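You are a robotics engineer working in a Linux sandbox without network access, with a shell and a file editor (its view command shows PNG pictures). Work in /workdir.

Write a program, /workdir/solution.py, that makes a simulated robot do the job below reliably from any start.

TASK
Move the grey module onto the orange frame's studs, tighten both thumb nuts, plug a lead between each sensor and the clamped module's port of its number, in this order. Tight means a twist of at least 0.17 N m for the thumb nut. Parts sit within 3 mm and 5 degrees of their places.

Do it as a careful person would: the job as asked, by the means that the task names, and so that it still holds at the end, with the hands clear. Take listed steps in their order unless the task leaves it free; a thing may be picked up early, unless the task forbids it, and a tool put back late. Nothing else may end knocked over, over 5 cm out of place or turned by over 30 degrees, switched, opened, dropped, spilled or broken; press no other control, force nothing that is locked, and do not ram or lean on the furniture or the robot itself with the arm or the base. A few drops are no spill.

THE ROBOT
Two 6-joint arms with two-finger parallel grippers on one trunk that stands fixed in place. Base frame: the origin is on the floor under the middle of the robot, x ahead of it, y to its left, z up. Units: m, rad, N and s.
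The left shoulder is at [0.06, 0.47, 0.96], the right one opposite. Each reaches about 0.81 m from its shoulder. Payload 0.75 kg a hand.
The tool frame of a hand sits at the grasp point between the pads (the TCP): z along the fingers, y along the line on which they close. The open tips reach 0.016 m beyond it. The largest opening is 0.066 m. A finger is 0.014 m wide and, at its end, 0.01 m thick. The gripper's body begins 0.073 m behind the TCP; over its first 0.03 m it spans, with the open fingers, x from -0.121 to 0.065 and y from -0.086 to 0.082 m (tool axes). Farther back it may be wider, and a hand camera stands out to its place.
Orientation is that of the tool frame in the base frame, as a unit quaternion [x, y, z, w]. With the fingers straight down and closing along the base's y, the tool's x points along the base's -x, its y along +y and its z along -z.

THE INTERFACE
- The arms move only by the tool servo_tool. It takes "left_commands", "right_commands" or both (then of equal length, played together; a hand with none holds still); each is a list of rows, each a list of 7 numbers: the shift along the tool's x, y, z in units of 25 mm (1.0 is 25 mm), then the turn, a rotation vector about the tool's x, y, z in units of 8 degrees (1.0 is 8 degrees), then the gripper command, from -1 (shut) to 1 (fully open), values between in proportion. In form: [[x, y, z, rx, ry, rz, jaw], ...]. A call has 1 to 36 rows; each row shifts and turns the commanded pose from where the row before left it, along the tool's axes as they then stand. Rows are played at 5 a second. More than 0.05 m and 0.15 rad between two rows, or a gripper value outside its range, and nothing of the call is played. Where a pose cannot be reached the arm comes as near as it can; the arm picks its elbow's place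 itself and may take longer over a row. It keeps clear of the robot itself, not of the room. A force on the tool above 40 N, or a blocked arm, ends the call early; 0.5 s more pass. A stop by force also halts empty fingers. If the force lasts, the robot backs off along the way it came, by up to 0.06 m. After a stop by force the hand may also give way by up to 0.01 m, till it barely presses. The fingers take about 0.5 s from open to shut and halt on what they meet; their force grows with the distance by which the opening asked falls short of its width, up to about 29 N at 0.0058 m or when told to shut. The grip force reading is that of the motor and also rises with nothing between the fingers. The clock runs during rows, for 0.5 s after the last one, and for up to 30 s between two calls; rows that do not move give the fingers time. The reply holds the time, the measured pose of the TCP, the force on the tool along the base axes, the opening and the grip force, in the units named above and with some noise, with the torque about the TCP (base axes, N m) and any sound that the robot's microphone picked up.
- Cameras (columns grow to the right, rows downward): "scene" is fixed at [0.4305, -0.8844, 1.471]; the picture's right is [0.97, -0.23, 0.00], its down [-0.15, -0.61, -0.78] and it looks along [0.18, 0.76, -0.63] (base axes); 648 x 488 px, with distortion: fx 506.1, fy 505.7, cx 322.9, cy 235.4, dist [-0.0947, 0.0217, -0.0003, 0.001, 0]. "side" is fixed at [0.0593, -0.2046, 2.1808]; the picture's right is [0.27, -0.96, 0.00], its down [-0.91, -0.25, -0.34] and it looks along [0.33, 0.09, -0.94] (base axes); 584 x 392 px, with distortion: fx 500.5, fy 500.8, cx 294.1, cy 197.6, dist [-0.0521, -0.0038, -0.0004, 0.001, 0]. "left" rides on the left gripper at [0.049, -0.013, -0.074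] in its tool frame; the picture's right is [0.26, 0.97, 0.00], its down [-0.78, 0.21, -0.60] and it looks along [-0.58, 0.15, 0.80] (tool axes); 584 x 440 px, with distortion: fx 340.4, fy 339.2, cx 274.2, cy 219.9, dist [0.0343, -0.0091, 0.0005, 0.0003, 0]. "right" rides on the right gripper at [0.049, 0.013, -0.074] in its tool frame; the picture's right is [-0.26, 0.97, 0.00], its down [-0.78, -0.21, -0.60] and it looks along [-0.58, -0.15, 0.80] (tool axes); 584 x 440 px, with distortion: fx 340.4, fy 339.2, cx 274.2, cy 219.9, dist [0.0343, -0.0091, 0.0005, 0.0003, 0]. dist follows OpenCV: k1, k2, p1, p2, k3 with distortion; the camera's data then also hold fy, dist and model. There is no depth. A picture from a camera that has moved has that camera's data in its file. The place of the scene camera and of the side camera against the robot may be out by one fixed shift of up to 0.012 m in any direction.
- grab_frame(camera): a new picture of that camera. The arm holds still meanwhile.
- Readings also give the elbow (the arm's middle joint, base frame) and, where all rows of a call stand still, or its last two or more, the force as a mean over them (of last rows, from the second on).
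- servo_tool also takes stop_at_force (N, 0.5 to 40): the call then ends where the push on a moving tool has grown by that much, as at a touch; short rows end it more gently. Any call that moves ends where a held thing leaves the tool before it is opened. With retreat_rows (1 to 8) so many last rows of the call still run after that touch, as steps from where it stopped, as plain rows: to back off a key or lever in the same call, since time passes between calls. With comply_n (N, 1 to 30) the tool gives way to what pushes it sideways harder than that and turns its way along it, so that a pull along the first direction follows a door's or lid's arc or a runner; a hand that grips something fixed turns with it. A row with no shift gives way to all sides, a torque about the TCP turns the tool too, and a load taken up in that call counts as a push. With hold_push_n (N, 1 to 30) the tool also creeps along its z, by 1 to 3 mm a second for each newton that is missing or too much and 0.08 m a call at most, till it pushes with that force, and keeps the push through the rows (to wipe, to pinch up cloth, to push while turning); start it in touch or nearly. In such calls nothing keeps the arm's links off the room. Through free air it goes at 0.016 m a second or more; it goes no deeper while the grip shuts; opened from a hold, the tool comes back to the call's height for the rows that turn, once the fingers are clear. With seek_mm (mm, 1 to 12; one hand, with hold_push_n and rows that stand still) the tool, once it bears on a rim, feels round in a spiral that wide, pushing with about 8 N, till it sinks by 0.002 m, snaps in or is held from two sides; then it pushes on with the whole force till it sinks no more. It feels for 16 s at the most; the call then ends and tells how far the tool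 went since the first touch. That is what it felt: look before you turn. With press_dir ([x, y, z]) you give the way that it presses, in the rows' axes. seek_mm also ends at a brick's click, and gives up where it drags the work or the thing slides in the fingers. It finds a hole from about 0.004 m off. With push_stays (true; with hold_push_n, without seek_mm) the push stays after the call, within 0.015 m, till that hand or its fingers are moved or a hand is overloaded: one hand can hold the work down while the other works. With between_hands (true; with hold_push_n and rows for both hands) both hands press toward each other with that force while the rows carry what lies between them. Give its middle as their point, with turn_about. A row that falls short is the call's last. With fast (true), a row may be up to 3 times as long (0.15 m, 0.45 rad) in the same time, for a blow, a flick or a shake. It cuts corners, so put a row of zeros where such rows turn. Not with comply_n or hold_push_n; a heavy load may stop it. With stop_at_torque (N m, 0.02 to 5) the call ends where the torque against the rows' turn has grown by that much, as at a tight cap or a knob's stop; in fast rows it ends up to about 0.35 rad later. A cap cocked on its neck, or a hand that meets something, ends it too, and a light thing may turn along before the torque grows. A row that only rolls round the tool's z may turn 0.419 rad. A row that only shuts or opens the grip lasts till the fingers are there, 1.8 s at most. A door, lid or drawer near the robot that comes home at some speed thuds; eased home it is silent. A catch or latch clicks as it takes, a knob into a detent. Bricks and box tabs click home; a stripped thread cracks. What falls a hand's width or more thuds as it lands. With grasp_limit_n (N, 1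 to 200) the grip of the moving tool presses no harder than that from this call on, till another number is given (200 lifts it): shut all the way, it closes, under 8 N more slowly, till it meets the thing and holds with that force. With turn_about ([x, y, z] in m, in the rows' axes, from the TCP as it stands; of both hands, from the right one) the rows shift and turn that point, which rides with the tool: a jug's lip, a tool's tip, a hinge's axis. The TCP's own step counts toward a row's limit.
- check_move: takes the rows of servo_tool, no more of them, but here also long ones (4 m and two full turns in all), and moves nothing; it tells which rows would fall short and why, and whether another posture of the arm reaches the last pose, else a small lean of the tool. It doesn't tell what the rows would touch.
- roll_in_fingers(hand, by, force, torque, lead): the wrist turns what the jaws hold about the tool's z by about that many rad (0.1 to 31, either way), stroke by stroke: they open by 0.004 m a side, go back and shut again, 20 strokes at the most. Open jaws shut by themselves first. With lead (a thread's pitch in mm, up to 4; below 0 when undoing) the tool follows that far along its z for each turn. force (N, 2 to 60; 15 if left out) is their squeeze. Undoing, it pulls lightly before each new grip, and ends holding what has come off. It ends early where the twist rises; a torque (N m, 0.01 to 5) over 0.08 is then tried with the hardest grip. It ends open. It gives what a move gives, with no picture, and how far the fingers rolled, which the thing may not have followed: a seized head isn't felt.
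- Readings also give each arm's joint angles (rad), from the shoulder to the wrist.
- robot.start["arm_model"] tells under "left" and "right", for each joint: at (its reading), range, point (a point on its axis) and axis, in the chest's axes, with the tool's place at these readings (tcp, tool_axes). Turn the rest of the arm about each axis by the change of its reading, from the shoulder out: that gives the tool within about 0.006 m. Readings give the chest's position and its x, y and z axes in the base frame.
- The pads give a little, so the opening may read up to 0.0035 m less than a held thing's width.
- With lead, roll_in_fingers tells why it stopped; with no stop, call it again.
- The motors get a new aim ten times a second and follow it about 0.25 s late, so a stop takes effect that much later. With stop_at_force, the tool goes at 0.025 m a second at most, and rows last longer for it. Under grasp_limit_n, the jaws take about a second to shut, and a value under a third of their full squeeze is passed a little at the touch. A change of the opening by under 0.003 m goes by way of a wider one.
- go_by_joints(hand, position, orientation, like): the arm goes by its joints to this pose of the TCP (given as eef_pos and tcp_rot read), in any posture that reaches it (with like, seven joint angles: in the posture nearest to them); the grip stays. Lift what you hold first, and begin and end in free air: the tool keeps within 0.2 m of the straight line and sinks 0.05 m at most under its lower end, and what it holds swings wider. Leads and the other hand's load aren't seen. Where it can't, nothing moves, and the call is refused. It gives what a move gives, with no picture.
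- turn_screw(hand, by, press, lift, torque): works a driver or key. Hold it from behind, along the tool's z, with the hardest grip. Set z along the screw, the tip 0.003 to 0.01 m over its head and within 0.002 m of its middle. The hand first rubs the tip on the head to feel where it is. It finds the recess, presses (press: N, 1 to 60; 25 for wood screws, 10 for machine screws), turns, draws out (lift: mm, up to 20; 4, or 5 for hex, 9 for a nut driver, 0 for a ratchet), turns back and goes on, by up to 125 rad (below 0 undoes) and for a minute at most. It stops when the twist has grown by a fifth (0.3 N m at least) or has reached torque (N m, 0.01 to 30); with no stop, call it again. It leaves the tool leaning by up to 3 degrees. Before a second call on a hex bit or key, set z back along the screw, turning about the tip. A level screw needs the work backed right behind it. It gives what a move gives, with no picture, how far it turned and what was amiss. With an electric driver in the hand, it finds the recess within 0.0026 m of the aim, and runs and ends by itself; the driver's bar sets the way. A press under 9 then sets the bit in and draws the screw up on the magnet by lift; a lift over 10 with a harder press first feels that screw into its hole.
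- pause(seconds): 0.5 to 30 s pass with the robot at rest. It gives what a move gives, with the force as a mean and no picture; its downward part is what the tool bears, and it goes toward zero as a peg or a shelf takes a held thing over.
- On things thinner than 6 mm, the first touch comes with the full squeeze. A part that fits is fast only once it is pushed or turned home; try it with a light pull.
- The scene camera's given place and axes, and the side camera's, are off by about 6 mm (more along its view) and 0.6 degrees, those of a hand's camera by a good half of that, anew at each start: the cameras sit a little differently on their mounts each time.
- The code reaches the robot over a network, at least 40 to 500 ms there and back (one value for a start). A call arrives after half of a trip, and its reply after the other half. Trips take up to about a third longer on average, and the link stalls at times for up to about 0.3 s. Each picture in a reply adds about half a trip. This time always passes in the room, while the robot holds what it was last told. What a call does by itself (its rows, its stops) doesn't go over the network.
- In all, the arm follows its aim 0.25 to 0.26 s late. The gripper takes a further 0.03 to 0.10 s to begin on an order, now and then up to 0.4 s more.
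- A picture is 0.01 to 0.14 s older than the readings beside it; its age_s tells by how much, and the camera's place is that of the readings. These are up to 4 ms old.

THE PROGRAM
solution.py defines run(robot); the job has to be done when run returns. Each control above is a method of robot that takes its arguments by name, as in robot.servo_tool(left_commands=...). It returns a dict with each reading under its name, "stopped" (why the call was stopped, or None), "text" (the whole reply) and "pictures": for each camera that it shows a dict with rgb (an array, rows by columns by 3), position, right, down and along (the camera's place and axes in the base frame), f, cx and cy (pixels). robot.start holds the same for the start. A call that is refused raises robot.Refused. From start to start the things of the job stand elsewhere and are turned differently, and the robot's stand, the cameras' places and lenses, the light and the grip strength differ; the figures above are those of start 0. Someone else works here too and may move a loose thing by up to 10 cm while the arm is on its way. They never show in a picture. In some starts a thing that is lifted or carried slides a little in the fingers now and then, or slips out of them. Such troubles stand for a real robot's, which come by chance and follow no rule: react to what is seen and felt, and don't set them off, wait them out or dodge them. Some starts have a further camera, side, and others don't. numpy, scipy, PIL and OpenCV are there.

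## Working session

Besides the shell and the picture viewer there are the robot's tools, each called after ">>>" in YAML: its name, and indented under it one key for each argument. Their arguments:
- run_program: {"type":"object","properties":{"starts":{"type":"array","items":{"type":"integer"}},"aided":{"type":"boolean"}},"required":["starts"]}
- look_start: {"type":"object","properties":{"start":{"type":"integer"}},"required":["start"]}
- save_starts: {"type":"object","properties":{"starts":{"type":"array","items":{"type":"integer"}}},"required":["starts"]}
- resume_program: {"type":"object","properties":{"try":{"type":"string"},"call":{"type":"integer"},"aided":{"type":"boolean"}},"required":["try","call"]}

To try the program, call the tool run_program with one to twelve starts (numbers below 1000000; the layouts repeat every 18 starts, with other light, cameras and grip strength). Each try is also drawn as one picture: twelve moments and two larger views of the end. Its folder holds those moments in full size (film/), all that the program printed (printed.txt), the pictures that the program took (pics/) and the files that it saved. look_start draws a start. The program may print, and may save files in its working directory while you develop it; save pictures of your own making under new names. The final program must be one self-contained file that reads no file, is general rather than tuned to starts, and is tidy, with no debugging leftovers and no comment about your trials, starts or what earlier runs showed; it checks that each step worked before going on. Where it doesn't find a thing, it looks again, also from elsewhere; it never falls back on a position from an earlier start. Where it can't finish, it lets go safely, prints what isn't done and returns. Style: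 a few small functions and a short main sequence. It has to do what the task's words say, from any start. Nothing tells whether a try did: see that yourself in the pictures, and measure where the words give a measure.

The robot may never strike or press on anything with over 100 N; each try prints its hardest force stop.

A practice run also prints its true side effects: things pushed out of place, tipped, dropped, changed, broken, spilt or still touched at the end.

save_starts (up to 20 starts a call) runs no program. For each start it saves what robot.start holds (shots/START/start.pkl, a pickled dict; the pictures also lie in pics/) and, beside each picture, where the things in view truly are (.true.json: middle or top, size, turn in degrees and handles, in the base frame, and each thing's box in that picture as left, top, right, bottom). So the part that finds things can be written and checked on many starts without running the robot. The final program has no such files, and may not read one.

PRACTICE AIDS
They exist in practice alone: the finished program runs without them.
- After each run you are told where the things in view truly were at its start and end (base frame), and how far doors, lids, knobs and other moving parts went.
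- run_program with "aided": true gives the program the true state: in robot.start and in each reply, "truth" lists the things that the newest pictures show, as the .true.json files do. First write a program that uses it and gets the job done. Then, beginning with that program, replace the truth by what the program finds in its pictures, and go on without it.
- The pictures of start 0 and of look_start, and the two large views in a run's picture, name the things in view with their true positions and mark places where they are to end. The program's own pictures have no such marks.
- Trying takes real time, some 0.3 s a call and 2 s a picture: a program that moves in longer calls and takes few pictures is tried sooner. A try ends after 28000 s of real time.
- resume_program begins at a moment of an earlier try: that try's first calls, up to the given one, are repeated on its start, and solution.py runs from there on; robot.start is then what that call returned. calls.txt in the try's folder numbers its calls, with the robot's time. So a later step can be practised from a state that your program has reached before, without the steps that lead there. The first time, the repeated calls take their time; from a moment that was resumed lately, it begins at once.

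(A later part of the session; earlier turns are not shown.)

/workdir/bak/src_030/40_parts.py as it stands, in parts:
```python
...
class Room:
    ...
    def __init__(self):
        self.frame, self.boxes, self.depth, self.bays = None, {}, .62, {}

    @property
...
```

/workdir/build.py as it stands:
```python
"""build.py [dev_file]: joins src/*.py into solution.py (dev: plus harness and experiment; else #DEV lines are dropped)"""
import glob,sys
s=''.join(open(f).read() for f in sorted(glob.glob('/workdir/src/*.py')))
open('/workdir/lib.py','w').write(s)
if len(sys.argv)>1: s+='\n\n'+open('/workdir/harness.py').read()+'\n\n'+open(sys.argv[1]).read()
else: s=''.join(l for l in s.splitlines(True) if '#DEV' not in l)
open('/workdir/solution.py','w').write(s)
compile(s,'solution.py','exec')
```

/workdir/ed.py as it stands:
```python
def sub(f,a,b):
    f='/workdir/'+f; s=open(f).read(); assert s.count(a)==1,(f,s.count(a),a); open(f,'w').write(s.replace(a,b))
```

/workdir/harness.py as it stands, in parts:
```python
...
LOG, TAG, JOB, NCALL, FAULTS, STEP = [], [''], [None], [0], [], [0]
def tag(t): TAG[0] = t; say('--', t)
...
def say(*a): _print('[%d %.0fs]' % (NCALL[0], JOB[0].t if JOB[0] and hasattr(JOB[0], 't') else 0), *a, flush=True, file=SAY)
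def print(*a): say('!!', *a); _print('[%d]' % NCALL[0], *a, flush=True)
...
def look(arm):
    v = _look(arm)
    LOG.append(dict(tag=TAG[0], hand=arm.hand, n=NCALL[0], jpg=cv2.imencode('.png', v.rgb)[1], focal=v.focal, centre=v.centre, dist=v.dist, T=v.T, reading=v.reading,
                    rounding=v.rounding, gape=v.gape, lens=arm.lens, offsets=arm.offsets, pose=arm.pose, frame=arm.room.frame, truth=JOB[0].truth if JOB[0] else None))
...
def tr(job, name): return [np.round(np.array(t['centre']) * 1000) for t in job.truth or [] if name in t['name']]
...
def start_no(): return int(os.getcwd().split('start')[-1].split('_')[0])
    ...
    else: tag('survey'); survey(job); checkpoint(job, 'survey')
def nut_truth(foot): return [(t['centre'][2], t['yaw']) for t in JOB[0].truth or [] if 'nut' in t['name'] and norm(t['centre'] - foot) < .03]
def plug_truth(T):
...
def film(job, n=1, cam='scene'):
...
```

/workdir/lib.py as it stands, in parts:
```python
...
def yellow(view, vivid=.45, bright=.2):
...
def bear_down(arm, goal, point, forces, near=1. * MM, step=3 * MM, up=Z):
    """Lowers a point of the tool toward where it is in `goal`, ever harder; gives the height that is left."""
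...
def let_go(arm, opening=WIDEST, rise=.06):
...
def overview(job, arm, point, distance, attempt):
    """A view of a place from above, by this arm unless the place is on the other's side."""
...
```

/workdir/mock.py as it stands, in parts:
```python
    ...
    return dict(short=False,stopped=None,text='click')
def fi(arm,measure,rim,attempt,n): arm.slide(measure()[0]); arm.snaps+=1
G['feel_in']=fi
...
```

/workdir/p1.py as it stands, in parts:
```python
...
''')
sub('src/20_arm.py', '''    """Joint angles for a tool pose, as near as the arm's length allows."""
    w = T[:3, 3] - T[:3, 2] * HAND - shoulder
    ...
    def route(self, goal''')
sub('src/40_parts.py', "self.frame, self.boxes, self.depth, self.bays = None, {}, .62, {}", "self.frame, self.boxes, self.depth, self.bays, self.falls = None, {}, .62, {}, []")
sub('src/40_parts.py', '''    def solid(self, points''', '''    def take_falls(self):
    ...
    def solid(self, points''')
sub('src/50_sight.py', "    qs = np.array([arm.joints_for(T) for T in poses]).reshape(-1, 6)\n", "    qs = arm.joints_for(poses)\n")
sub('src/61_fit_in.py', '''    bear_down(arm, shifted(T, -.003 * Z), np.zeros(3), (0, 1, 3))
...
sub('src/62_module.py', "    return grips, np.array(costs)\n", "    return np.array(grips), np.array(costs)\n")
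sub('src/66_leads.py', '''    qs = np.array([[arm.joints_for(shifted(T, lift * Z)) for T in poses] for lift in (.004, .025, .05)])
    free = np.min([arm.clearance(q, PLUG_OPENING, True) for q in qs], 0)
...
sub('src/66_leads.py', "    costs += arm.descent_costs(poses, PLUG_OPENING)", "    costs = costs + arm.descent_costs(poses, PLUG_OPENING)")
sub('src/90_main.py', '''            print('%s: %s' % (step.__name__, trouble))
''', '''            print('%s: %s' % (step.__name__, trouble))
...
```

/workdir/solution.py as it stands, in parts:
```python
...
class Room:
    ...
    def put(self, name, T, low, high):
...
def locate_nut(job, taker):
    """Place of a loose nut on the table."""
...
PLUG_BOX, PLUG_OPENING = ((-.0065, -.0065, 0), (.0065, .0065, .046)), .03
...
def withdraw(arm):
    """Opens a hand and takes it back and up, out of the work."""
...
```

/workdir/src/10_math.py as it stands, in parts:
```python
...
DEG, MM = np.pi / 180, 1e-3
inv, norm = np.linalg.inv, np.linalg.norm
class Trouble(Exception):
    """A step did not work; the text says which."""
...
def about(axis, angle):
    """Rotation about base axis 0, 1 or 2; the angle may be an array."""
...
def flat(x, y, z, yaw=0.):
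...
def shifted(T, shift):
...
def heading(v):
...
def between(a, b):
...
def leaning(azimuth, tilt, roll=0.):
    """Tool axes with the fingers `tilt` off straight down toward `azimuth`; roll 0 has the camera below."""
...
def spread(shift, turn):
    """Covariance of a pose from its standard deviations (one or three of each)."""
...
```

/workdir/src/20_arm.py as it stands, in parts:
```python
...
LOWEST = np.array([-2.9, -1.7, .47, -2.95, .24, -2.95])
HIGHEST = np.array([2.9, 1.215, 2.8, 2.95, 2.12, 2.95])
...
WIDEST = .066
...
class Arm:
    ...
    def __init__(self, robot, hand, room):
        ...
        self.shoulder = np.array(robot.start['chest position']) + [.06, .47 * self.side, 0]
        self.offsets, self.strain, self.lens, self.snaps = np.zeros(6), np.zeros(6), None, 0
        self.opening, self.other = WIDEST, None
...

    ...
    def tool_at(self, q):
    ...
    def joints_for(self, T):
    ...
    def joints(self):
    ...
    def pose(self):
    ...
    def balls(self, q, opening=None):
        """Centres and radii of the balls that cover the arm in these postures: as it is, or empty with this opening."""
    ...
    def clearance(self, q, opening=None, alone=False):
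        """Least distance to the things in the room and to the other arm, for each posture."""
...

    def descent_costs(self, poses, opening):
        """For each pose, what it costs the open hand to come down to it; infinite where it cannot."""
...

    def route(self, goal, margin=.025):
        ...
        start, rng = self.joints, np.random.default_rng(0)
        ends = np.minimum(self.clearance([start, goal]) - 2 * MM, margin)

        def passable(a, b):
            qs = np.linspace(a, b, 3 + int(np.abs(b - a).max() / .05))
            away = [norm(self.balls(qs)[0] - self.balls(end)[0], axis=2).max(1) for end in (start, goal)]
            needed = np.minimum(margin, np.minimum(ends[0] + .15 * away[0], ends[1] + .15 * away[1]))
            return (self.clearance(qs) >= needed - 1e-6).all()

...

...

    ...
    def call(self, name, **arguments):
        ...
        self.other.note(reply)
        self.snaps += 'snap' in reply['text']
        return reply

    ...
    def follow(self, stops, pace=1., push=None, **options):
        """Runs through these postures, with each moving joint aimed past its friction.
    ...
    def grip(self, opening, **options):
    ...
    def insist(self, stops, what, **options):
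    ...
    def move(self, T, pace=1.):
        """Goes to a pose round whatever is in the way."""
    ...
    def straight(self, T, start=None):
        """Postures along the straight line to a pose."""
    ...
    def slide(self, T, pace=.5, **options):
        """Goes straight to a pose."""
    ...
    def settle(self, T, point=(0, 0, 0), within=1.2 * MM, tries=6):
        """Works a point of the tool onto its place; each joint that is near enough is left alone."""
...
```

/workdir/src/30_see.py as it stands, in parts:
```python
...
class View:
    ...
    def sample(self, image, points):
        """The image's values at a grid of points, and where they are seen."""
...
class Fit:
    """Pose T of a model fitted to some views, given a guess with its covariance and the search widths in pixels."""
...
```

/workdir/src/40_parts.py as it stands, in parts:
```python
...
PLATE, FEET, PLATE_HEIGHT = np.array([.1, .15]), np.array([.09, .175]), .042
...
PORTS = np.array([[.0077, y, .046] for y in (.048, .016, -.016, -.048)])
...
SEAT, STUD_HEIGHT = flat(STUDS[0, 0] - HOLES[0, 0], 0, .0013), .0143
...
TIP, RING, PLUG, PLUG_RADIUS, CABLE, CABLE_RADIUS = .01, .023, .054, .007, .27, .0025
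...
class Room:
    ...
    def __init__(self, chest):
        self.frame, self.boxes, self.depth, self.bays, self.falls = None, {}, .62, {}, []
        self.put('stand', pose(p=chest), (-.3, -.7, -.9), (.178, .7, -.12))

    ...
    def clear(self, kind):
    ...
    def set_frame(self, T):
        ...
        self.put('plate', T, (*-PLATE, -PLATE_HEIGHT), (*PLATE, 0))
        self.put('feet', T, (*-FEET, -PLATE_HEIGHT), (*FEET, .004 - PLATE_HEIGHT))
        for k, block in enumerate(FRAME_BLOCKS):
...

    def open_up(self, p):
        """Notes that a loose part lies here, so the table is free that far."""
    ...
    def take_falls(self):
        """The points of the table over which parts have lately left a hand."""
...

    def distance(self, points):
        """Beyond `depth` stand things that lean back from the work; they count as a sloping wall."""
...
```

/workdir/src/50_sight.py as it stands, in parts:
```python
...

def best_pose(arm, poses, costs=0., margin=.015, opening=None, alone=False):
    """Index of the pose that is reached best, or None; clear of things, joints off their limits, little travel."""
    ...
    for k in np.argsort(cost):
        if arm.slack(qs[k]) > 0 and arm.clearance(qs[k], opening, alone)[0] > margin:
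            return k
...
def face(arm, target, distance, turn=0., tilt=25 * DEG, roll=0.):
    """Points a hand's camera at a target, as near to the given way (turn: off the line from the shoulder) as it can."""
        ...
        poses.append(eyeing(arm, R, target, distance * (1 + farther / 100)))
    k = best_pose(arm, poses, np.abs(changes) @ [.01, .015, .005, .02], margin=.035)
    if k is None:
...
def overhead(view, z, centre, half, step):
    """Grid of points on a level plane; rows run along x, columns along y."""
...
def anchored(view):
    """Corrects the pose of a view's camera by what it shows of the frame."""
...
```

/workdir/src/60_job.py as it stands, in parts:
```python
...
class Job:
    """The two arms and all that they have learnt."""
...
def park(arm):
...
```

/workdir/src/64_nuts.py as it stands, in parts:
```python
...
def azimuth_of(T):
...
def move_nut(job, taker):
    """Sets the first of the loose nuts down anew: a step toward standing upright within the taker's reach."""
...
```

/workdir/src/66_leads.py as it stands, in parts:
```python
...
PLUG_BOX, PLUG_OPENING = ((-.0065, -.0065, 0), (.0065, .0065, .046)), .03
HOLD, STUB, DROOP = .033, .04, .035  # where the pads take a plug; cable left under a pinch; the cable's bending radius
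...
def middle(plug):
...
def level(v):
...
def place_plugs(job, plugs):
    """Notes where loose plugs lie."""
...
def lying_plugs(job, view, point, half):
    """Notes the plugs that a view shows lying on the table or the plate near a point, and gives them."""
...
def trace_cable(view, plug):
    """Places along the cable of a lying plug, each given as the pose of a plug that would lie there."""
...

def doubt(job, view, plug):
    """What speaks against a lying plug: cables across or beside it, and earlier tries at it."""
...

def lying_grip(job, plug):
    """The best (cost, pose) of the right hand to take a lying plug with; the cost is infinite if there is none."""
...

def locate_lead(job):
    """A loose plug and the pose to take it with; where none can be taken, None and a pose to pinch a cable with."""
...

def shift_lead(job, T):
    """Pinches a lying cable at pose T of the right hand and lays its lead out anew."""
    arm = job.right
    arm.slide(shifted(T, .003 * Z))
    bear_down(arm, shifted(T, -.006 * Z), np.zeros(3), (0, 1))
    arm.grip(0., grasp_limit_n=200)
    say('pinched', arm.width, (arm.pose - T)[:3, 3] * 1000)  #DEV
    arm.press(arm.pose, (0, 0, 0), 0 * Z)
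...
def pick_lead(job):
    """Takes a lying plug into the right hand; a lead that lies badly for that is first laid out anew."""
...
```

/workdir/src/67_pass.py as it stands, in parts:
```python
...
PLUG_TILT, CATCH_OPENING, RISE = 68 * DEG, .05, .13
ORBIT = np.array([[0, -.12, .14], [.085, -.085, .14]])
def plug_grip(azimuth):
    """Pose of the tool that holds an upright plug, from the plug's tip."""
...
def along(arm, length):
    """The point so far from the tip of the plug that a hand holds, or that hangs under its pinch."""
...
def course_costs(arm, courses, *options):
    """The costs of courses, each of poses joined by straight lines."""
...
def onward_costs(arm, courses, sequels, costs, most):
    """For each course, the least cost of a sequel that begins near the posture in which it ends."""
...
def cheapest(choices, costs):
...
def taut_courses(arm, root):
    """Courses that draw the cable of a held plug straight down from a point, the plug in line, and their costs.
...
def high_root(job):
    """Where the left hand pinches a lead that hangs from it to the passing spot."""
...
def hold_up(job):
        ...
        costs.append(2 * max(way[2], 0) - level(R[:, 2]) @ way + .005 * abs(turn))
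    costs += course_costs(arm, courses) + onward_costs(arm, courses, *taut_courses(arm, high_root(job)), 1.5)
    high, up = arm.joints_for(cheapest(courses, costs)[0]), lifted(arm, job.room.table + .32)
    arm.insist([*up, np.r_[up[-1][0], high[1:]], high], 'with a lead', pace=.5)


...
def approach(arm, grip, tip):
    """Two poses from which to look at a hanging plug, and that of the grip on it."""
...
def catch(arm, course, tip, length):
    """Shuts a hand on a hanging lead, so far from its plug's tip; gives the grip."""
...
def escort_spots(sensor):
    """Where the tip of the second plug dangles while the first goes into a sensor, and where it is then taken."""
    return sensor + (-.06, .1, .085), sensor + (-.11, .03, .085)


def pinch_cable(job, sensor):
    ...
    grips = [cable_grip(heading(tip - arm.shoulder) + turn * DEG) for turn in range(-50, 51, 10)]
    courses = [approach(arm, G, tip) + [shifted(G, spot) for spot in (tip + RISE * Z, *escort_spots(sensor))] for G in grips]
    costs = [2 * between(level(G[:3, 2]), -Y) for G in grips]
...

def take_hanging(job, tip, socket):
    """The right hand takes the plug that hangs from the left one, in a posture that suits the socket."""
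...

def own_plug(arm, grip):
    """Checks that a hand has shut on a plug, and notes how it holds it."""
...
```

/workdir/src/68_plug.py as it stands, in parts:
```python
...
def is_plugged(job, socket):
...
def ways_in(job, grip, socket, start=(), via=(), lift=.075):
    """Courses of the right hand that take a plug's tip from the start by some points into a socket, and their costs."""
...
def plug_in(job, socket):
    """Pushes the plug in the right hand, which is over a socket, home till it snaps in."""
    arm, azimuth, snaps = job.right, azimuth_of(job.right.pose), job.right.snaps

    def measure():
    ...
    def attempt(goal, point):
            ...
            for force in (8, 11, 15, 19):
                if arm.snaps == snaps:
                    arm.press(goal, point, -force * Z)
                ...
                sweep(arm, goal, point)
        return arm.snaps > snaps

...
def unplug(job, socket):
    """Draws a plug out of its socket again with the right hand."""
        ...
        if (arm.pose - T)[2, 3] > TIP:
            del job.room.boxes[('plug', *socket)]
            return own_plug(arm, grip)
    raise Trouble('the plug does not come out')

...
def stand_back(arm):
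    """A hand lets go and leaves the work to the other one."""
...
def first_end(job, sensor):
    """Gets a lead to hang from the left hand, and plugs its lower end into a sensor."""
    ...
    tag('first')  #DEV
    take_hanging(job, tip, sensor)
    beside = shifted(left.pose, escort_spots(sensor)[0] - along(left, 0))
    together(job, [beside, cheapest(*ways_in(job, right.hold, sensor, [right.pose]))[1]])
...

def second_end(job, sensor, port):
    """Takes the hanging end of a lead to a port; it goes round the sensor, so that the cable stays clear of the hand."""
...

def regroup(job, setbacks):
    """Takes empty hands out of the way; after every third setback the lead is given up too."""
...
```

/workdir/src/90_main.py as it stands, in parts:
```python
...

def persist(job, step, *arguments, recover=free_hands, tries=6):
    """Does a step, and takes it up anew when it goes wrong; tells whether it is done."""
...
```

View /workdir/v/a.png

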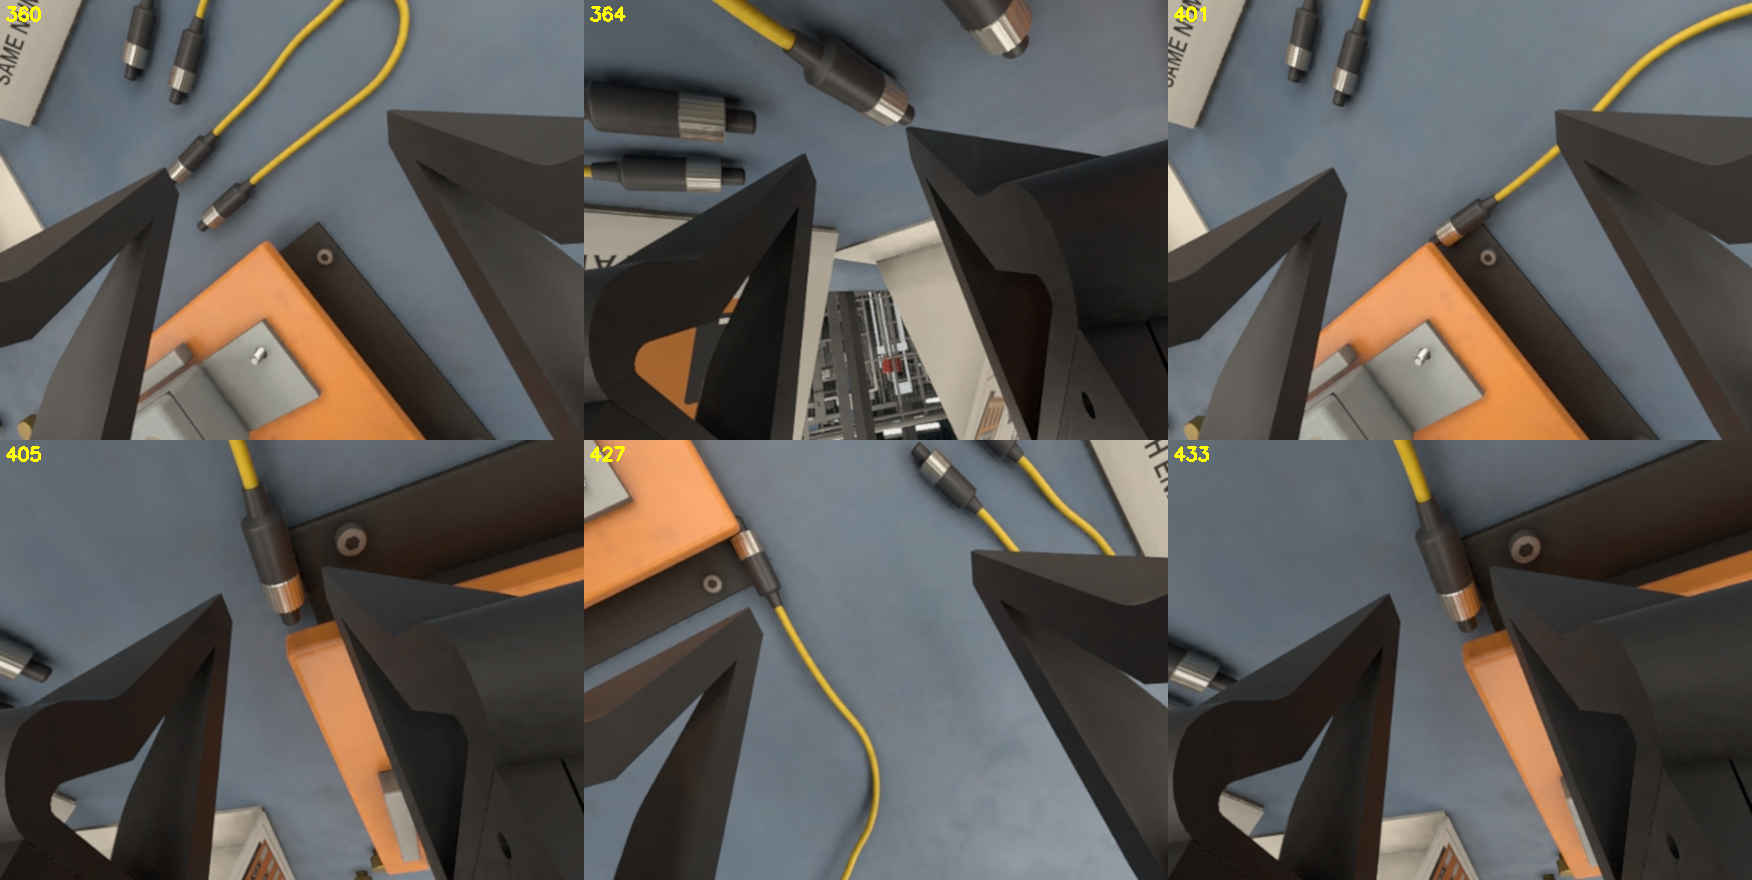

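```bash
cd /workdir && cat > p4.py <<'EOF'
from ed import sub
sub('src/40_parts.py',"(*FEET, .004 - PLATE_HEIGHT))","(*FEET, .007 - PLATE_HEIGHT))")
sub('src/40_parts.py',"self.frame, self.boxes, self.depth, self.bays, self.falls = None, {}, .62, {}, []","self.frame, self.boxes, self.depth, self.bays = None, {}, .62, {}\n        self.falls, self.sounds = [], []")
sub('src/40_parts.py','''    def distance(self, points):''','''    def arch_distance(self, points):
        """Distance to the space in which the leads arch that are plugged in."""
        sockets = [name[1:] for name in self.boxes if name[0] == 'plug'] or [(0, 0, 0)]
        low, high = np.min(sockets, 0) - .012, np.max(sockets, 0) + (.012, .012, .12)
        return norm(np.maximum(np.maximum(low - points, points - high), 0), axis=-1)

    def distance(self, points):''')
sub('src/20_arm.py','''    def descent_costs(''','''    def leeway(self, q):
        """For each posture, the clearance and the distance to the leads' arches."""
        centres, radii = self.balls(q)
        return np.c_[self.clearance(q), (self.room.arch_distance(centres) - radii).min(1)]

    def descent_costs(''')
sub('src/20_arm.py',"ends = np.minimum(self.clearance([start, goal]) - 2 * MM, margin)","ends = np.minimum(self.leeway([start, goal]) - (2 * MM, 8 * MM), margin)")
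sub('src/20_arm.py','''axis=2).max(1) for end in (start, goal)]''','''axis=2).max(1)[:, None] for end in (start, goal)]''')
sub('src/20_arm.py',"return (self.clearance(qs) >= needed - 1e-6).all()","return (self.leeway(qs) >= needed - 1e-6).all()")
sub('src/20_arm.py',"self.offsets, self.strain, self.lens, self.snaps = np.zeros(6), np.zeros(6), None, 0","self.offsets, self.strain, self.lens = np.zeros(6), np.zeros(6), None")
sub('src/20_arm.py',"        self.snaps += 'snap' in reply['text']\n","        self.room.sounds += [sound for sound in ('snap', 'pop') if sound in reply['text']]\n")
sub('src/50_sight.py','''def best_pose(arm, poses, costs=0., margin=.015, opening=None, alone=False):''','''def best_pose(arm, poses, costs):''')
sub('src/50_sight.py',"arm.clearance(qs[k], opening, alone)[0] > margin:","(arm.leeway(qs[k]) > (.035, .015)).all():")
sub('src/50_sight.py',"[.01, .015, .005, .02], margin=.035)","[.01, .015, .005, .02])")

s=open('src/66_leads.py').read()
a=s.index('def doubt'); b=s.index('def lying_grip')
s=s[:a]+'''def tries_at(job, plug):
    return sum(norm(middle(plug) - p) < .015 for p in job.tried)


def doubt(job, view, plug):
    """What speaks against a lying plug: cables across or beside it, and earlier tries at it."""
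    around = apply(flat(*middle(plug), heading(plug[:3, 2])), overhead(view, -.003, (0, 0), (.012, .022), .001))
    return 12 * view.sample(yellow(view), around)[0].mean() + tries_at(job, plug)


'''+s[b:]
a=s.index('def locate_lead'); b=s.index('def shift_lead')
s=s[:a]+'''def cable_pinches(job, view, plug):
    """The ways (cost, None, pose) in which the right hand can pinch the cable of a lying plug."""
    for k, spot in enumerate(trace_cable(view, plug)[3::2]):
        job.room.open_up(middle(spot))
        cost, T = lying_grip(job, spot)
        if cost < np.inf:
            yield cost + .05 * k + doubt(job, view, spot), None, T


def locate_lead(job):
    """A loose plug and the pose to take it with; where none can be taken, None and a pose to pinch a cable with.

    A lead that lies on the plate comes first, before others arch over it."""
    arm, frame, pinches = job.right, job.room.frame[:3, 3], []
    around = ((-.1, -.24), (.03, -.28), (.15, -.19), (-.02, -.4), (-.16, -.08), (-.03, 0), (.14, -.36), (-.16, .1), (0, .24))
    points = [*job.room.take_falls(), *map(middle, job.plugs), *(frame + (x, y, -PLATE_HEIGHT) for x, y in around * 2)]
    arm.grip(WIDEST)
    for attempt, point in enumerate(points):
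        place_plugs(job, [plug for plug in job.plugs if norm(middle(plug) - point) > .01])
        view = overview(job, arm, point, .22, attempt)
        plugs = lying_plugs(job, view, point, .2)
        urgent = [plug for plug in plugs if plug[2, 3] > frame[2] and tries_at(job, plug) < 2]
        choices = [(cost + 5 * middle(plug)[0] + doubt(job, view, plug), plug, T) for plug in urgent or plugs
                   for cost, T in [lying_grip(job, plug)] if cost < np.inf and tries_at(job, plug) < 2]
        say('plugs', [(middle(p) * 1000).round().tolist() for p in plugs], [round(c[0], 2) for c in choices])  #DEV
        if not choices:
            pinches += [pinch for plug in urgent or plugs for pinch in cable_pinches(job, view, plug)]
        if choices or (pinches and (urgent or len(points) - attempt < 2 * len(around) - 1)):
            return min(choices or pinches, key=lambda choice: choice[0])[1:]
    raise Trouble('no loose lead is to be seen')


def toward(arm, shift):
    """Postures that take a hand straight on by a shift, as nearly as its joints allow."""
    q = arm.joints_for(shifted(arm.pose, shift))
    return arm.straight(arm.tool_at(np.clip(q, np.minimum(LOWEST + arm.offsets + .15, arm.joints), HIGHEST + arm.offsets - .02)))


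def lifted(arm, height):
    return toward(arm, max(height - arm.pose[2, 3], 0) * Z)


def raise_lead(job, arm):
    """Lifts a lead clear of the table, on a slant that keeps its lower plug from catching under the plate.

    Where it catches all the same, it is drawn out level first."""
    for _ in range(3):
        _, y, z = arm.pose[:3, 3] - job.room.frame[:3, 3]
        aside = min(-.27 - y, 0) * (y < -.05 and z < .045)
        if not arm.follow(toward(arm, aside * Y + max(.28 - z, 0) * Z), .5)['short']:
            return
        arm.follow(toward(arm, (job.room.frame[2, 3] + (.03 if y < -.19 else .1) - arm.pose[2, 3]) * Z), .5)
        arm.follow(toward(arm, -.12 * Y), .4)
    raise Trouble('the lead is caught on something')


def lay_down(job, arm):
    """Lays the lead that a hand holds out on a free part of the table, where the right hand gets at it."""
    ends = ((-.03, -.22), (-.03, -.42)) if arm is job.right else ((-.15, -.12), (-.15, .08))
    start, end = (job.room.frame[:3, 3] + (x, y, -PLATE_HEIGHT) for x, y in ends)
    axes = [leaning(heading(end - arm.shoulder) + turn * DEG, tilt * DEG, roll * DEG)
            for turn, tilt, roll in itertools.product((0, 40, -40), (0, 15, 35), range(0, 360, 45))]
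    courses = [[pose(R, start + .34 * Z), pose(R, start + .2 * Z), pose(R, end + .035 * Z)] for R in axes]
    costs = [.2 * np.abs(arm.joints_for(course[0]) - arm.joints).sum() + between(R @ arm.hold[2, :3], start - end) * (arm.held > 0)
             for course, R in zip(courses, axes)]
    course = cheapest(courses, course_costs(arm, courses) + costs)
    raise_lead(job, arm)
    arm.insist([arm.joints_for(course[0])], 'with a lead', pace=.5)
    for T in course[1:]:
        arm.slide(T)
    let_go(arm, PLUG_OPENING)
    job.room.falls.append(end + .3 * (start - end))


'''+s[b:]
s=s.replace('''    arm.slide(shifted(T, .003 * Z))
    bear_down(arm, shifted(T, -.006 * Z), np.zeros(3), (0, 1))
''','''    arm.slide(shifted(T, .003 * Z))
    arm.settle(shifted(T, .003 * Z), within=2 * MM, tries=3)
    bear_down(arm, shifted(T, -.006 * Z), np.zeros(3), (0, 1))
''')
open('src/66_leads.py','w').write(s)

sub('src/67_pass.py','''    costs += course_costs(arm, courses) + onward_costs(arm, courses, *taut_courses(arm, high_root(job)), 1.5)
    high, up = arm.joints_for(cheapest(courses, costs)[0]), lifted(arm, job.room.table + .32)
    arm.insist([*up, np.r_[up[-1][0], high[1:]], high], 'with a lead', pace=.5)
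''','''    costs = costs + course_costs(arm, courses) + onward_costs(arm, courses, *taut_courses(arm, high_root(job)), 1.5)
    high = arm.joints_for(cheapest(courses, costs)[0])
    raise_lead(job, arm)
    arm.insist([np.r_[arm.joints[0], high[1:]], high], 'with a lead', pace=.5)
''')
sub('src/67_pass.py','''    """Where the tip of the second plug dangles while the first goes into a sensor, and where it is then taken."""
    return sensor + (-.06, .1, .085), sensor + (-.11, .03, .085)
''','''    """Where the tip of the second plug dangles while the first goes into a sensor, then where it may be taken."""
    return [sensor + (-.06, .1, .085)] + [sensor + .105 * about(2, a * DEG)[:, 0] + .08 * Z for a in range(165, 226, 15)]
''')
sub('src/67_pass.py',"*escort_spots(sensor))]","*escort_spots(sensor)[:2])]")
s=open('src/67_pass.py').read()
a=s.index('def take_hanging'); b=s.index('def own_plug')
s=s[:a]+'''def catch_courses(job, tip, socket, anchor, alone):
    """Courses of the right hand to a hanging plug that suit the socket, and their costs.

    The cable, where it leads to a plug at the anchor, should lead away from the hand."""
    arm = job.right
    courses = [approach(arm, plug_grip(heading(tip - arm.shoulder) + turn * DEG), tip) for turn in range(-60, 61, 10)]
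    ways = np.array([level(course[-1][:3, 2]) for course in courses])
    costs = course_costs(arm, courses, CATCH_OPENING, .012, alone) + onward_costs(arm, courses, *ways_in(job, plug_grip(0), socket), 1)
    return courses, costs + .3 * np.arccos(ways @ -level(job.left.pose[:3, 2])) + 20 * ways @ (tip - anchor)


def take_hanging(job, tip, socket, anchor):
    """The right hand takes the plug that hangs from the left one."""
    own_plug(job.right, catch(job.right, cheapest(*catch_courses(job, tip, socket, anchor, False)), tip, HOLD))


'''+s[b:]
open('src/67_pass.py','w').write(s)

sub('src/68_plug.py',"    arm, azimuth, snaps = job.right, azimuth_of(job.right.pose), job.right.snaps\n","    arm, azimuth, sounds = job.right, azimuth_of(job.right.pose), job.room.sounds\n    sounds[:] = [sound for sound in sounds if sound != 'snap']\n")
s=open('src/68_plug.py').read()
s=s.replace("arm.snaps == snaps","'snap' not in sounds").replace("arm.snaps > snaps","'snap' in sounds")
s=s.replace("            del job.room.boxes[('plug', *socket)]\n","            del job.room.boxes[('plug', *socket)]\n            job.room.sounds.clear()\n")
s=s.replace("    take_hanging(job, tip, sensor)\n","    take_hanging(job, tip, sensor, tip)\n")
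a=s.index('def second_end'); b=s.index('def regroup')
s=s[:a]+'''def hand_over(job, sensor, port):
    """The right hand takes the free end of a lead, which is plugged into a sensor, from the left one."""
    left, spots = job.left, escort_spots(sensor)[1:]
    courses = [[left.pose, shifted(left.pose, spot - along(left, 0))] for spot in spots]
    costs = course_costs(left, courses, None, .012, True) + [catch_courses(job, spot, port, sensor, True)[1].min() for spot in spots]
    left.slide(cheapest(courses, costs)[1])
    tag('second'); film(job)  #DEV
    take_hanging(job, along(left, 0), port, sensor)
    stand_back(left)


def second_end(job, sensor, port):
    """Takes the free end of a lead to a port; it goes round the sensor, so that the cable stays clear of the hand."""
    right = job.right
    stand_back(job.left)
    tag('round')  #DEV
    high = shifted(right.pose, (sensor[2] + ORBIT[0][2] - along(right, 0)[2]) * Z)
    for T in cheapest(*ways_in(job, right.hold, port, [right.pose, high], sensor + ORBIT, ORBIT[0][2]))[1:-1]:
        right.slide(T)
    tag('port'); film(job)  #DEV
    plug_in(job, port)
    film(job)  #DEV


def is_seated(view, socket):
    """Whether a view shows a plug home in a socket; from straight above, an empty socket looks much the same."""
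    home = pose(p=socket - TIP * Z)
    fits = [Fit([view], plug_edges, shifted(home, rise * Z), spread([.001, .001, .002], .015), (5, 4, 3, 3)) for rise in (0, .005)]
    fit = max(fits, key=lambda fit: fit.support)
    return between(view.T[:3, 3] - socket, Z) > .42 and fit.support > 36 and fit.share > .58 and fit.T[2, 3] - home[2, 3] < .0025


def inspect_plugs(job, sockets):
    """Looks at the plugs in these sockets, from several sides if need be, and forgets those that are not home."""
    views, free = [], [arm for arm in job.arms[::-1] if not arm.held]
    job.room.sounds.clear()
    for socket in (socket for socket in sockets if is_plugged(job, socket)):
        for arm, turn in itertools.product(free, (-.4, .4, 0)):
            if not any(is_seated(view, socket) for view in views):
                if not arm.other.held:
                    park(arm.other)
                arm.grip(WIDEST)
                views.append(anchored(face(arm, socket + .03 * Z, .22, turn, 60 * DEG, np.pi)))
        if not any(is_seated(view, socket) for view in views):
            say('NOT SEATED', socket * 1000, plug_truth(pose(p=socket - TIP * Z)))  #DEV
            del job.room.boxes[('plug', *socket)]
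    for arm in free:
        park(arm)


def fit_lead(job, sensor, port):
    """Plugs a lead in at both ends, going on from wherever it has got to."""
    left, right = job.arms
    for _ in range(9):
        if 'pop' in job.room.sounds:
            inspect_plugs(job, (sensor, port))
        plugged = [socket for socket in (sensor, port) if is_plugged(job, socket)]
        if len(plugged) == 2:
            return
        if not left.held and not right.held:
            tag('pick')  #DEV
            unplug(job, plugged[0]) if plugged else pick_lead(job)
        elif not plugged:
            first_end(job, sensor)
        elif not right.held:
            hand_over(job, sensor, port)
        else:
            second_end(job, sensor, port)
    raise Trouble('the lead does not stay plugged in')


'''+s[b:]
open('src/68_plug.py','w').write(s)
EOF
python3 p4.py && cat >> src/90_main.py <<'EOF'


def fit_leads(job):
    """Plugs in the four leads, checks them and does over what has come out; gives the numbers that are not done."""
    pairs = list(zip(job.sensors, apply(job.room.frame @ SEAT, PORTS)))
    for _ in range(3):
        for sensor, port in pairs:
            STEP[0] += 1  #DEV
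            persist(job, fit_lead, sensor, port, recover=regroup)
        tag('final')  #DEV
        persist(job, inspect_plugs, [socket for pair in pairs for socket in pair], recover=regroup, tries=2)
        missing = [k + 1 for k, pair in enumerate(pairs) if not all(is_plugged(job, socket) for socket in pair)]
        if not missing:
            break
    return missing


def do_job(job):
    """Goes through the steps in their order; gives what is not done, or None."""
    tag('survey')  #DEV
    if not persist(job, survey, tries=3):
        return 'nothing is done, as the frame could not be measured'
    tag('module')  #DEV
    if not persist(job, mount_module):
        return 'the module is not on the studs, the nuts are not tight and no lead is plugged in'
    job.shift = apply(job.room.frame @ SEAT, .023 * Z); say('shift', job.shift * 1000, tr(job, 'module'))  #DEV
    for arm in job.arms:
        tag('nut ' + arm.hand)  #DEV
        if not persist(job, fit_nut, arm):
            return 'the %s nut is not tight, and the steps after it are not done' % arm.hand
    if missing := fit_leads(job):
        return 'no lead joins sensor and port number ' + ', '.join(map(str, missing))
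    return None


def run(robot):
    job = Job(robot)
    undone = do_job(job)
    persist(job, leave)
    print('Not finished: %s.' % undone if undone else 'The module is clamped and all four leads are plugged in.')
EOF
python3 - <<'EOF'
from ed import sub
sub('src/90_main.py','''def persist(''','''def leave(job):
    """Lets go of everything and takes both arms out of the work."""
    free_hands(job, 0)
    for arm in job.arms:
        park(arm)


def persist(''')
sub('mock.py',"def fi(arm,measure,rim,attempt,n): arm.slide(measure()[0]); arm.snaps+=1","def fi(arm,measure,rim,attempt,n): arm.slide(measure()[0]); arm.room.sounds.append('snap')")
EOF
python3 mock.py '[4,9,0,5]'
```

```text
 4 1 [35, 24] sensor/r(0.31 -3 76) port/r(0.30 -3 99) 
 4 2 [27, 93] sensor/r(0.30 -3 62) second/r(0.21 -6 13) port/r(0.25 -2 99) 
 4 3 [21, 86] sensor/r(0.43 -3 53) second/r(0.33 -5 14) port/r(0.36 -2 99) 
 4 4 [81, 84] sensor/r(0.30 -2 99) port/r(0.42 -2 99) 
 9 1 [73, 24] sensor/r(0.17 -3 99) second/l(0.62 125 14) port/r(0.11 -3 99) 
 9 2 [65, 62] sensor/r(0.28 -3 99) port/r(0.19 -3 99) 
 9 3 [19, 65] pick/r(0.04 2 99) sensor/r(0.31 -3 49) second/r(0.32 -5 31) port/r(0.25 -3 99) 
 9 4 [59, 63] sensor/r(0.24 -3 99) port/r(0.30 -3 99) 
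 0 1 [26, 16] sensor/r(0.28 -3 60) second/l(0.51 136 10) port/r(0.21 -3 99) 
 0 2 [61, 64] sensor/r(0.28 -3 99) port/r(0.29 -3 99) 
 0 3 [21, 72] sensor/r(0.34 -3 52) second/r(0.29 -5 30) port/r(0.28 -3 99) 
 0 4 [60, 79] sensor/r(0.26 -3 99) port/r(0.25 -2 99) 
 5 1 [42, 25] sensor/r(0.29 -2 87) port/r(0.33 -3 99) 
 5 2 [18, 93] sensor/r(0.25 -3 47) second/r(0.00 -5 1) port/r(0.45 -2 99) 
 5 3 [23, 86] sensor/r(0.43 -3 55) second/r(0.16 -5 9) port/r(0.53 -2 99) 
 5 4 [92, 83] sensor/r(0.25 -1 99) port/r(0.53 -2 99) 
```

```bash
cd /workdir && python3 mock.py '[5]' vv | grep -E "^ *(sensor|second|5 )" | cut -c1-200 | sed -n '14,56p'
```

```text
       second left to [-124.  127.  297.] az -94 tilt 68 q [-0.73 -0.08  2.03 -1.38  0.85 -1.4 ] slack 0.50 room 117 
       second left to [-105.  461.  259.] az 147 tilt 0 q [-0.24 -0.37  2.01  0.    1.5  -0.24] slack 0.61 room 139 
 5 1 [42, 25] pick/r(0.25 2 99) pinch/l(0.46 63 99) swap/r(0.35 45 77) swap/l(0.44 159 99) first/r(0.28 57 66) first/l(0.44 120 66) sensor/r(0.29 -2 87) sensor/l(0.44 83 41) second/r(0.35 10 32) secon
       sensor right to [-61. -39.  86.] az 17 tilt 68 q [ 1.25  0.47  2.14 -1.94  0.93  2.61] slack 0.34 room 31 
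       sensor right to [-61. -39.  64.] az 17 tilt 68 q [ 1.25  0.54  2.14 -1.98  0.95  2.68] slack 0.27 room 16 
       sensor right to [-61. -39.  64.] az 17 tilt 68 q [ 1.25  0.54  2.14 -1.98  0.95  2.68] slack 0.27 room -3 
       sensor right to [-96. -51.  84.] az 17 tilt 68 q [ 1.34  0.44  2.22 -1.88  0.99  2.65] slack 0.27 room 4 
       sensor right to [-140.  -65.  152.] az 17 tilt 67 q [ 1.47  0.18  2.29 -1.64  1.02  2.41] slack 0.30 room 6 
       sensor right to [-140. -135.  152.] az 17 tilt 67 q [ 1.44  0.02  2.55 -1.72  1.01  2.52] slack 0.25 room 65 
       sensor left to [-130. -108.  209.] az -94 tilt 68 q [-1.1   0.61  1.33 -1.44  0.51 -1.5 ] slack 0.27 room 70 
       second right to [-127. -215.  176.] az 95 tilt 68 q [ 0.09 -0.06  2.51  1.32  1.28 -2.41] slack 0.00 room -5 ('near 1 at 5/150', array([ 2., 29., 10.]), array([1., 8., 0.]))
       second right to [-127. -160.  175.] az 95 tilt 68 q [ 0.31 -0.02  2.47  1.48  1.14 -2.38] slack 0.29 room 46 
       second right to [-127. -157.  154.] az 95 tilt 68 q [ 0.32  0.06  2.48  1.53  1.13 -2.48] slack 0.32 room 74 
       second right to [-130. -117.  154.] az 95 tilt 68 q [ 0.47  0.09  2.44  1.65  1.04 -2.47] slack 0.32 room 76 
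       second left to [-130. -108.  209.] az -94 tilt 68 q [-1.1   0.61  1.33 -1.44  0.51 -1.5 ] slack 0.27 room 83 
       second left to [-127.  -71.  229.] az -94 tilt 68 q [-1.05  0.48  1.48 -1.47  0.55 -1.45] slack 0.27 room 83 ('near 19 at 1/5', array([  2., -19.,  10.]), array([-10., -19., -30.]))
       second left to [-124.  -25.  297.] az -94 tilt 68 q [-0.99  0.28  1.55 -1.28  0.63 -1.65] slack 0.31 room 100 
       second left to [-105.  461.  259.] az 147 tilt 0 q [-0.24 -0.37  2.01  0.    1.5  -0.24] slack 0.39 room 145 
 5 2 [18, 93] pick/r(0.35 2 99) pinch/l(0.46 63 99) swap/r(0.35 76 89) swap/l(0.44 125 99) first/r(0.42 43 47) first/l(0.44 93 48) sensor/r(0.25 -3 47) sensor/l(0.27 70 30) second/r(0.00 -5 1) second/
       sensor right to [-60.  36.  86.] az 22 tilt 68 q [ 1.28  0.58  1.89 -1.88  0.85  2.45] slack 0.50 room 31 
       sensor right to [-60.  36.  64.] az 22 tilt 68 q [ 1.28  0.64  1.89 -1.92  0.87  2.52] slack 0.43 room 16 
       sensor right to [-60.  36.  64.] az 22 tilt 68 q [ 1.28  0.64  1.89 -1.92  0.87  2.52] slack 0.43 room -3 
       sensor right to [-95.  22.  84.] az 22 tilt 68 q [ 1.36  0.54  1.99 -1.85  0.91  2.51] slack 0.43 room 4 
       sensor right to [-137.    4.  152.] az 22 tilt 68 q [ 1.47  0.31  2.08 -1.66  0.96  2.32] slack 0.44 room 7 
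       sensor right to [-137.  -66.  152.] az 22 tilt 68 q [ 1.44  0.15  2.35 -1.75  0.95  2.45] slack 0.45 room 65 
       sensor left to [-130.  -32.  209.] az -94 tilt 68 q [-1.02  0.4   1.68 -1.65  0.58 -1.21] slack 0.34 room 71 
       second right to [-135. -139.  176.] az 90 tilt 68 q [ 0.42 -0.06  2.51  1.62  1.02 -2.39] slack 0.16 room -5 ('near 9 at 6/144', array([ 2., 29., 10.]), array([ 2.,  5., 10.]))
       second right to [-130.  -84.  175.] az 90 tilt 68 q [ 0.6   0.03  2.4   1.76  0.9  -2.38] slack 0.29 room 80 
       second right to [-130.  -81.  154.] az 90 tilt 67 q [ 0.61  0.1   2.41  1.83  0.91 -2.48] slack 0.39 room 82 
       second right to [-130.  -41.  154.] az 90 tilt 68 q [ 0.73  0.16  2.32  1.91  0.84 -2.47] slack 0.39 room 79 
       second left to [-130.  -32.  209.] az -94 tilt 68 q [-1.02  0.4   1.68 -1.65  0.58 -1.21] slack 0.34 room 73 
       second left to [-127.    5.  229.] az -94 tilt 68 q [-0.96  0.29  1.79 -1.61  0.63 -1.23] slack 0.34 room 73 
       second left to [-124.   51.  297.] az -94 tilt 68 q [-0.88  0.09  1.82 -1.37  0.71 -1.49] slack 0.39 room 88 
       second left to [-105.  461.  259.] az 147 tilt 0 q [-0.24 -0.37  2.01  0.    1.5  -0.24] slack 0.47 room 145 
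 5 3 [23, 86] pick/r(0.35 2 99) pinch/l(0.46 63 99) swap/r(0.35 64 89) swap/l(0.44 125 99) first/r(0.42 38 51) first/l(0.44 125 51) sensor/r(0.43 -3 55) sensor/l(0.34 71 30) second/r(0.16 -5 9) second
       sensor right to [ -56. -119.   86.] az 91 tilt 68 q [ 0.37  0.43  2.24  1.7   1.07 -2.63] slack 0.32 room 38 
       sensor right to [ -56. -119.   64.] az 91 tilt 67 q [ 0.37  0.5   2.23  1.73  1.08 -2.7 ] slack 0.25 room 16 
       sensor right to [ -56. -119.   64.] az 91 tilt 67 q [ 0.37  0.5   2.23  1.73  1.08 -2.7 ] slack 0.25 room -1 
       sensor right to [ -55. -156.   84.] az 91 tilt 68 q [ 0.26  0.42  2.28  1.61  1.13 -2.66] slack 0.25 room 6 
       sensor right to [ -54. -202.  152.] az 91 tilt 67 q [ 0.11  0.18  2.3   1.39  1.22 -2.43] slack 0.29 room 23 
       sensor right to [ -54. -272.  152.] az 91 tilt 68 q [-0.13  0.18  2.29  1.21  1.36 -2.47] slack 0.48 room 99 
       sensor left to [-130. -184.  209.] az -94 tilt 68 q [-1.16  0.89  0.8  -1.02  0.54 -2.  ] slack 0.17 room 70 
       second right to [-124. -290.  176.] az 97 tilt 68 q [-0.22 -0.01  2.45  1.07  1.49 -2.49] slack 0.35 room 51 
```

```bash
cd /workdir && python3 - <<'EOF'
from ed import sub
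sub('src/68_plug.py','''    courses = [[left.pose, shifted(left.pose, spot - along(left, 0))] for spot in spots]
    costs = course_costs(left, courses, None, .012, True) + [catch_courses(job, spot, port, sensor, True)[1].min() for spot in spots]
    left.slide(cheapest(courses, costs)[1])
''','''    courses = [[left.pose, shifted(left.pose, spot - along(left, 0))] for spot in spots]
    catches = [catch_courses(job, spot, port, sensor, True) for spot in spots]
    costs = course_costs(left, courses, None, .012, True) + [costs.min() for _, costs in catches]
    course, catching = cheapest(list(zip(courses, catches)), costs)
    job.right.grip(CATCH_OPENING)
    job.right.move(cheapest(*catching)[0])
    left.slide(course[1])
''')
EOF
python3 mock.py 'range(18)' | sed -E 's#(sensor|port)/r\(0\.[1-9][0-9] -[0-3] [3-9][0-9]\)##g' | awk '{printf "%s | ", $0} $2==4{print ""}' | sed 's/  */ /g'
```

```text
 0 1 [26, 16] second/l(0.51 136 10) | 0 2 [61, 64] | 0 3 [21, 72] | 0 4 [60, 79] | 
 1 1 [76, 16] second/l(0.52 136 10) | 1 2 [61, 64] | (no grip: staged) | 1 3 [21, 72] | 1 4 [60, 80] | 
 2 1 [38, 29] | 2 2 [66, 72] | 2 3 [20, 75] pick/r(0.03 2 99) | 2 4 [71, 83] | 
 3 1 [71, 15] | 3 2 [70, 88] | 3 3 [21, 85] | 3 4 [68, 88] | 
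 4 1 [35, 24] | 4 2 [27, 93] | 4 3 [21, 86] | 4 4 [81, 84] | 
 5 1 [42, 25] | 5 2 [18, 93] | 5 3 [23, 86] | 5 4 [92, 83] | 
 6 1 [71, 15] | 6 2 [71, 93] | 6 3 [22, 86] | 6 4 [73, 88] | 
 7 1 [35, 24] | 7 2 [27, 92] | 7 3 [21, 85] | (no grip: staged) | 7 4 [81, 83] | 
 8 1 [36, 19] | 8 2 [10, 92] | 8 3 [21, 84] | 8 4 [83, 87] | 
 9 1 [73, 24] second/l(0.62 125 14) | 9 2 [65, 62] | 9 3 [19, 65] pick/r(0.04 2 99) | 9 4 [59, 63] | 
10 1 [35, 24] | 10 2 [27, 93] | 10 3 [21, 86] | 10 4 [81, 84] | 
11 1 [42, 32] | 11 2 [35, 76] | 11 3 [19, 84] | 11 4 [75, 87] | 
12 1 [26, 16] second/l(0.50 136 10) | 12 2 [61, 64] | 12 3 [21, 77] | 12 4 [60, 85] | 
13 1 [73, 29] second/l(0.62 125 14) port/r(0.08 -3 99) | 13 2 [65, 62] | 13 3 [19, 65] | 13 4 [59, 63] | 
14 1 [38, 22] | 14 2 [18, 89] | 14 3 [24, 87] | 14 4 [82, 85] | 
15 1 [42, 32] | 15 2 [35, 76] | 15 3 [19, 84] | 15 4 [76, 87] | 
16 1 [37, 27] | 16 2 [69, 71] | 16 3 [23, 74] | (no grip: staged) | 16 4 [69, 82] | 
17 1 [71, 15] | 17 2 [70, 93] | 17 3 [21, 85] | 17 4 [73, 88] | 
```

```bash
cd /workdir && python3 - <<'EOF'
from ed import sub
sub('harness.py',"cv2.imencode('.png', v.rgb)[1]","cv2.imencode('.jpg', v.rgb, [cv2.IMWRITE_JPEG_QUALITY, 97, cv2.IMWRITE_JPEG_SAMPLING_FACTOR, cv2.IMWRITE_JPEG_SAMPLING_FACTOR_444])[1]")
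sub('harness.py',"def nut_truth(foot): return [(t['centre'][2], t['yaw'])","def nut_truth(foot): return [(t['centre'][2], t['yaw'], t['tilt'])")
EOF
cat > e17.py <<'EOF'
def force_rest(job, tilts):
    global nut_rests
    keep = nut_rests
    for tilt in tilts:
        def only(job, taker, nut):
            rests, costs = keep(job, taker, nut)
            good = (np.abs(rests[:, 2, 2] - np.cos(tilt * DEG)) < .1) & (rests[:, 1, 3] > .2)
            return rests[good], np.random.default_rng(start_no()).uniform(0, 3, good.sum())
        nut_rests = only
        try: locate_nut(job, job.left); move_nut(job, job.left)
        finally: nut_rests = keep
def experiment(job):
    global fit_nut, tries_at, inspect_plugs
    s = start_no()
    FAULTS.extend({0: [[0, 'nut left', 'left', 3]], 8: [[0, 'nut right', 'right', 3]], 10: [[2, 'round', 'right', 1]], 17: [[3, 'pinch', 'right', 1]]}.get(s, []))
    todo = {2: [90], 5: [90], 6: [90, 180]}.get(s, [])
    _fit, _tries, _inspect, once = fit_nut, tries_at, inspect_plugs, [1]
    def fit_nut(job, arm):
        if todo: tag('drop'); t = todo[:]; todo.clear(); force_rest(job, t); tag('nut left')
        _fit(job, arm)
    if s == 12:
        def tries_at(job, plug): return 2 if not job.tried else _tries(job, plug)
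    if s in (14, 15):
        def inspect_plugs(job, sockets):
            if once and len(sockets) == 8:
                once.clear(); socket = job.sensors[3 if s == 14 else 1]; tag('sabotage'); unplug(job, socket)
                job.right.slide(shifted(job.right.pose, .03 * Z - .03 * X)); withdraw(job.right); park(job.right); film(job)
                job.room.put(('plug', *socket), pose(p=socket - TIP * Z), *PLUG_BOX); tag('final')
            _inspect(job, sockets)
    undone = do_job(job); persist(job, leave); print('RESULT', undone, job.t)
EOF
python3 -c "
import cv2; print(cv2.__version__, cv2.IMWRITE_JPEG_SAMPLING_FACTOR_444)"; python3 build.py e17.py && python3 -m pyflakes solution.py 2>/dev/null | head; cp -r src bak/src_033
```

```text
4.12.0 1118481
```

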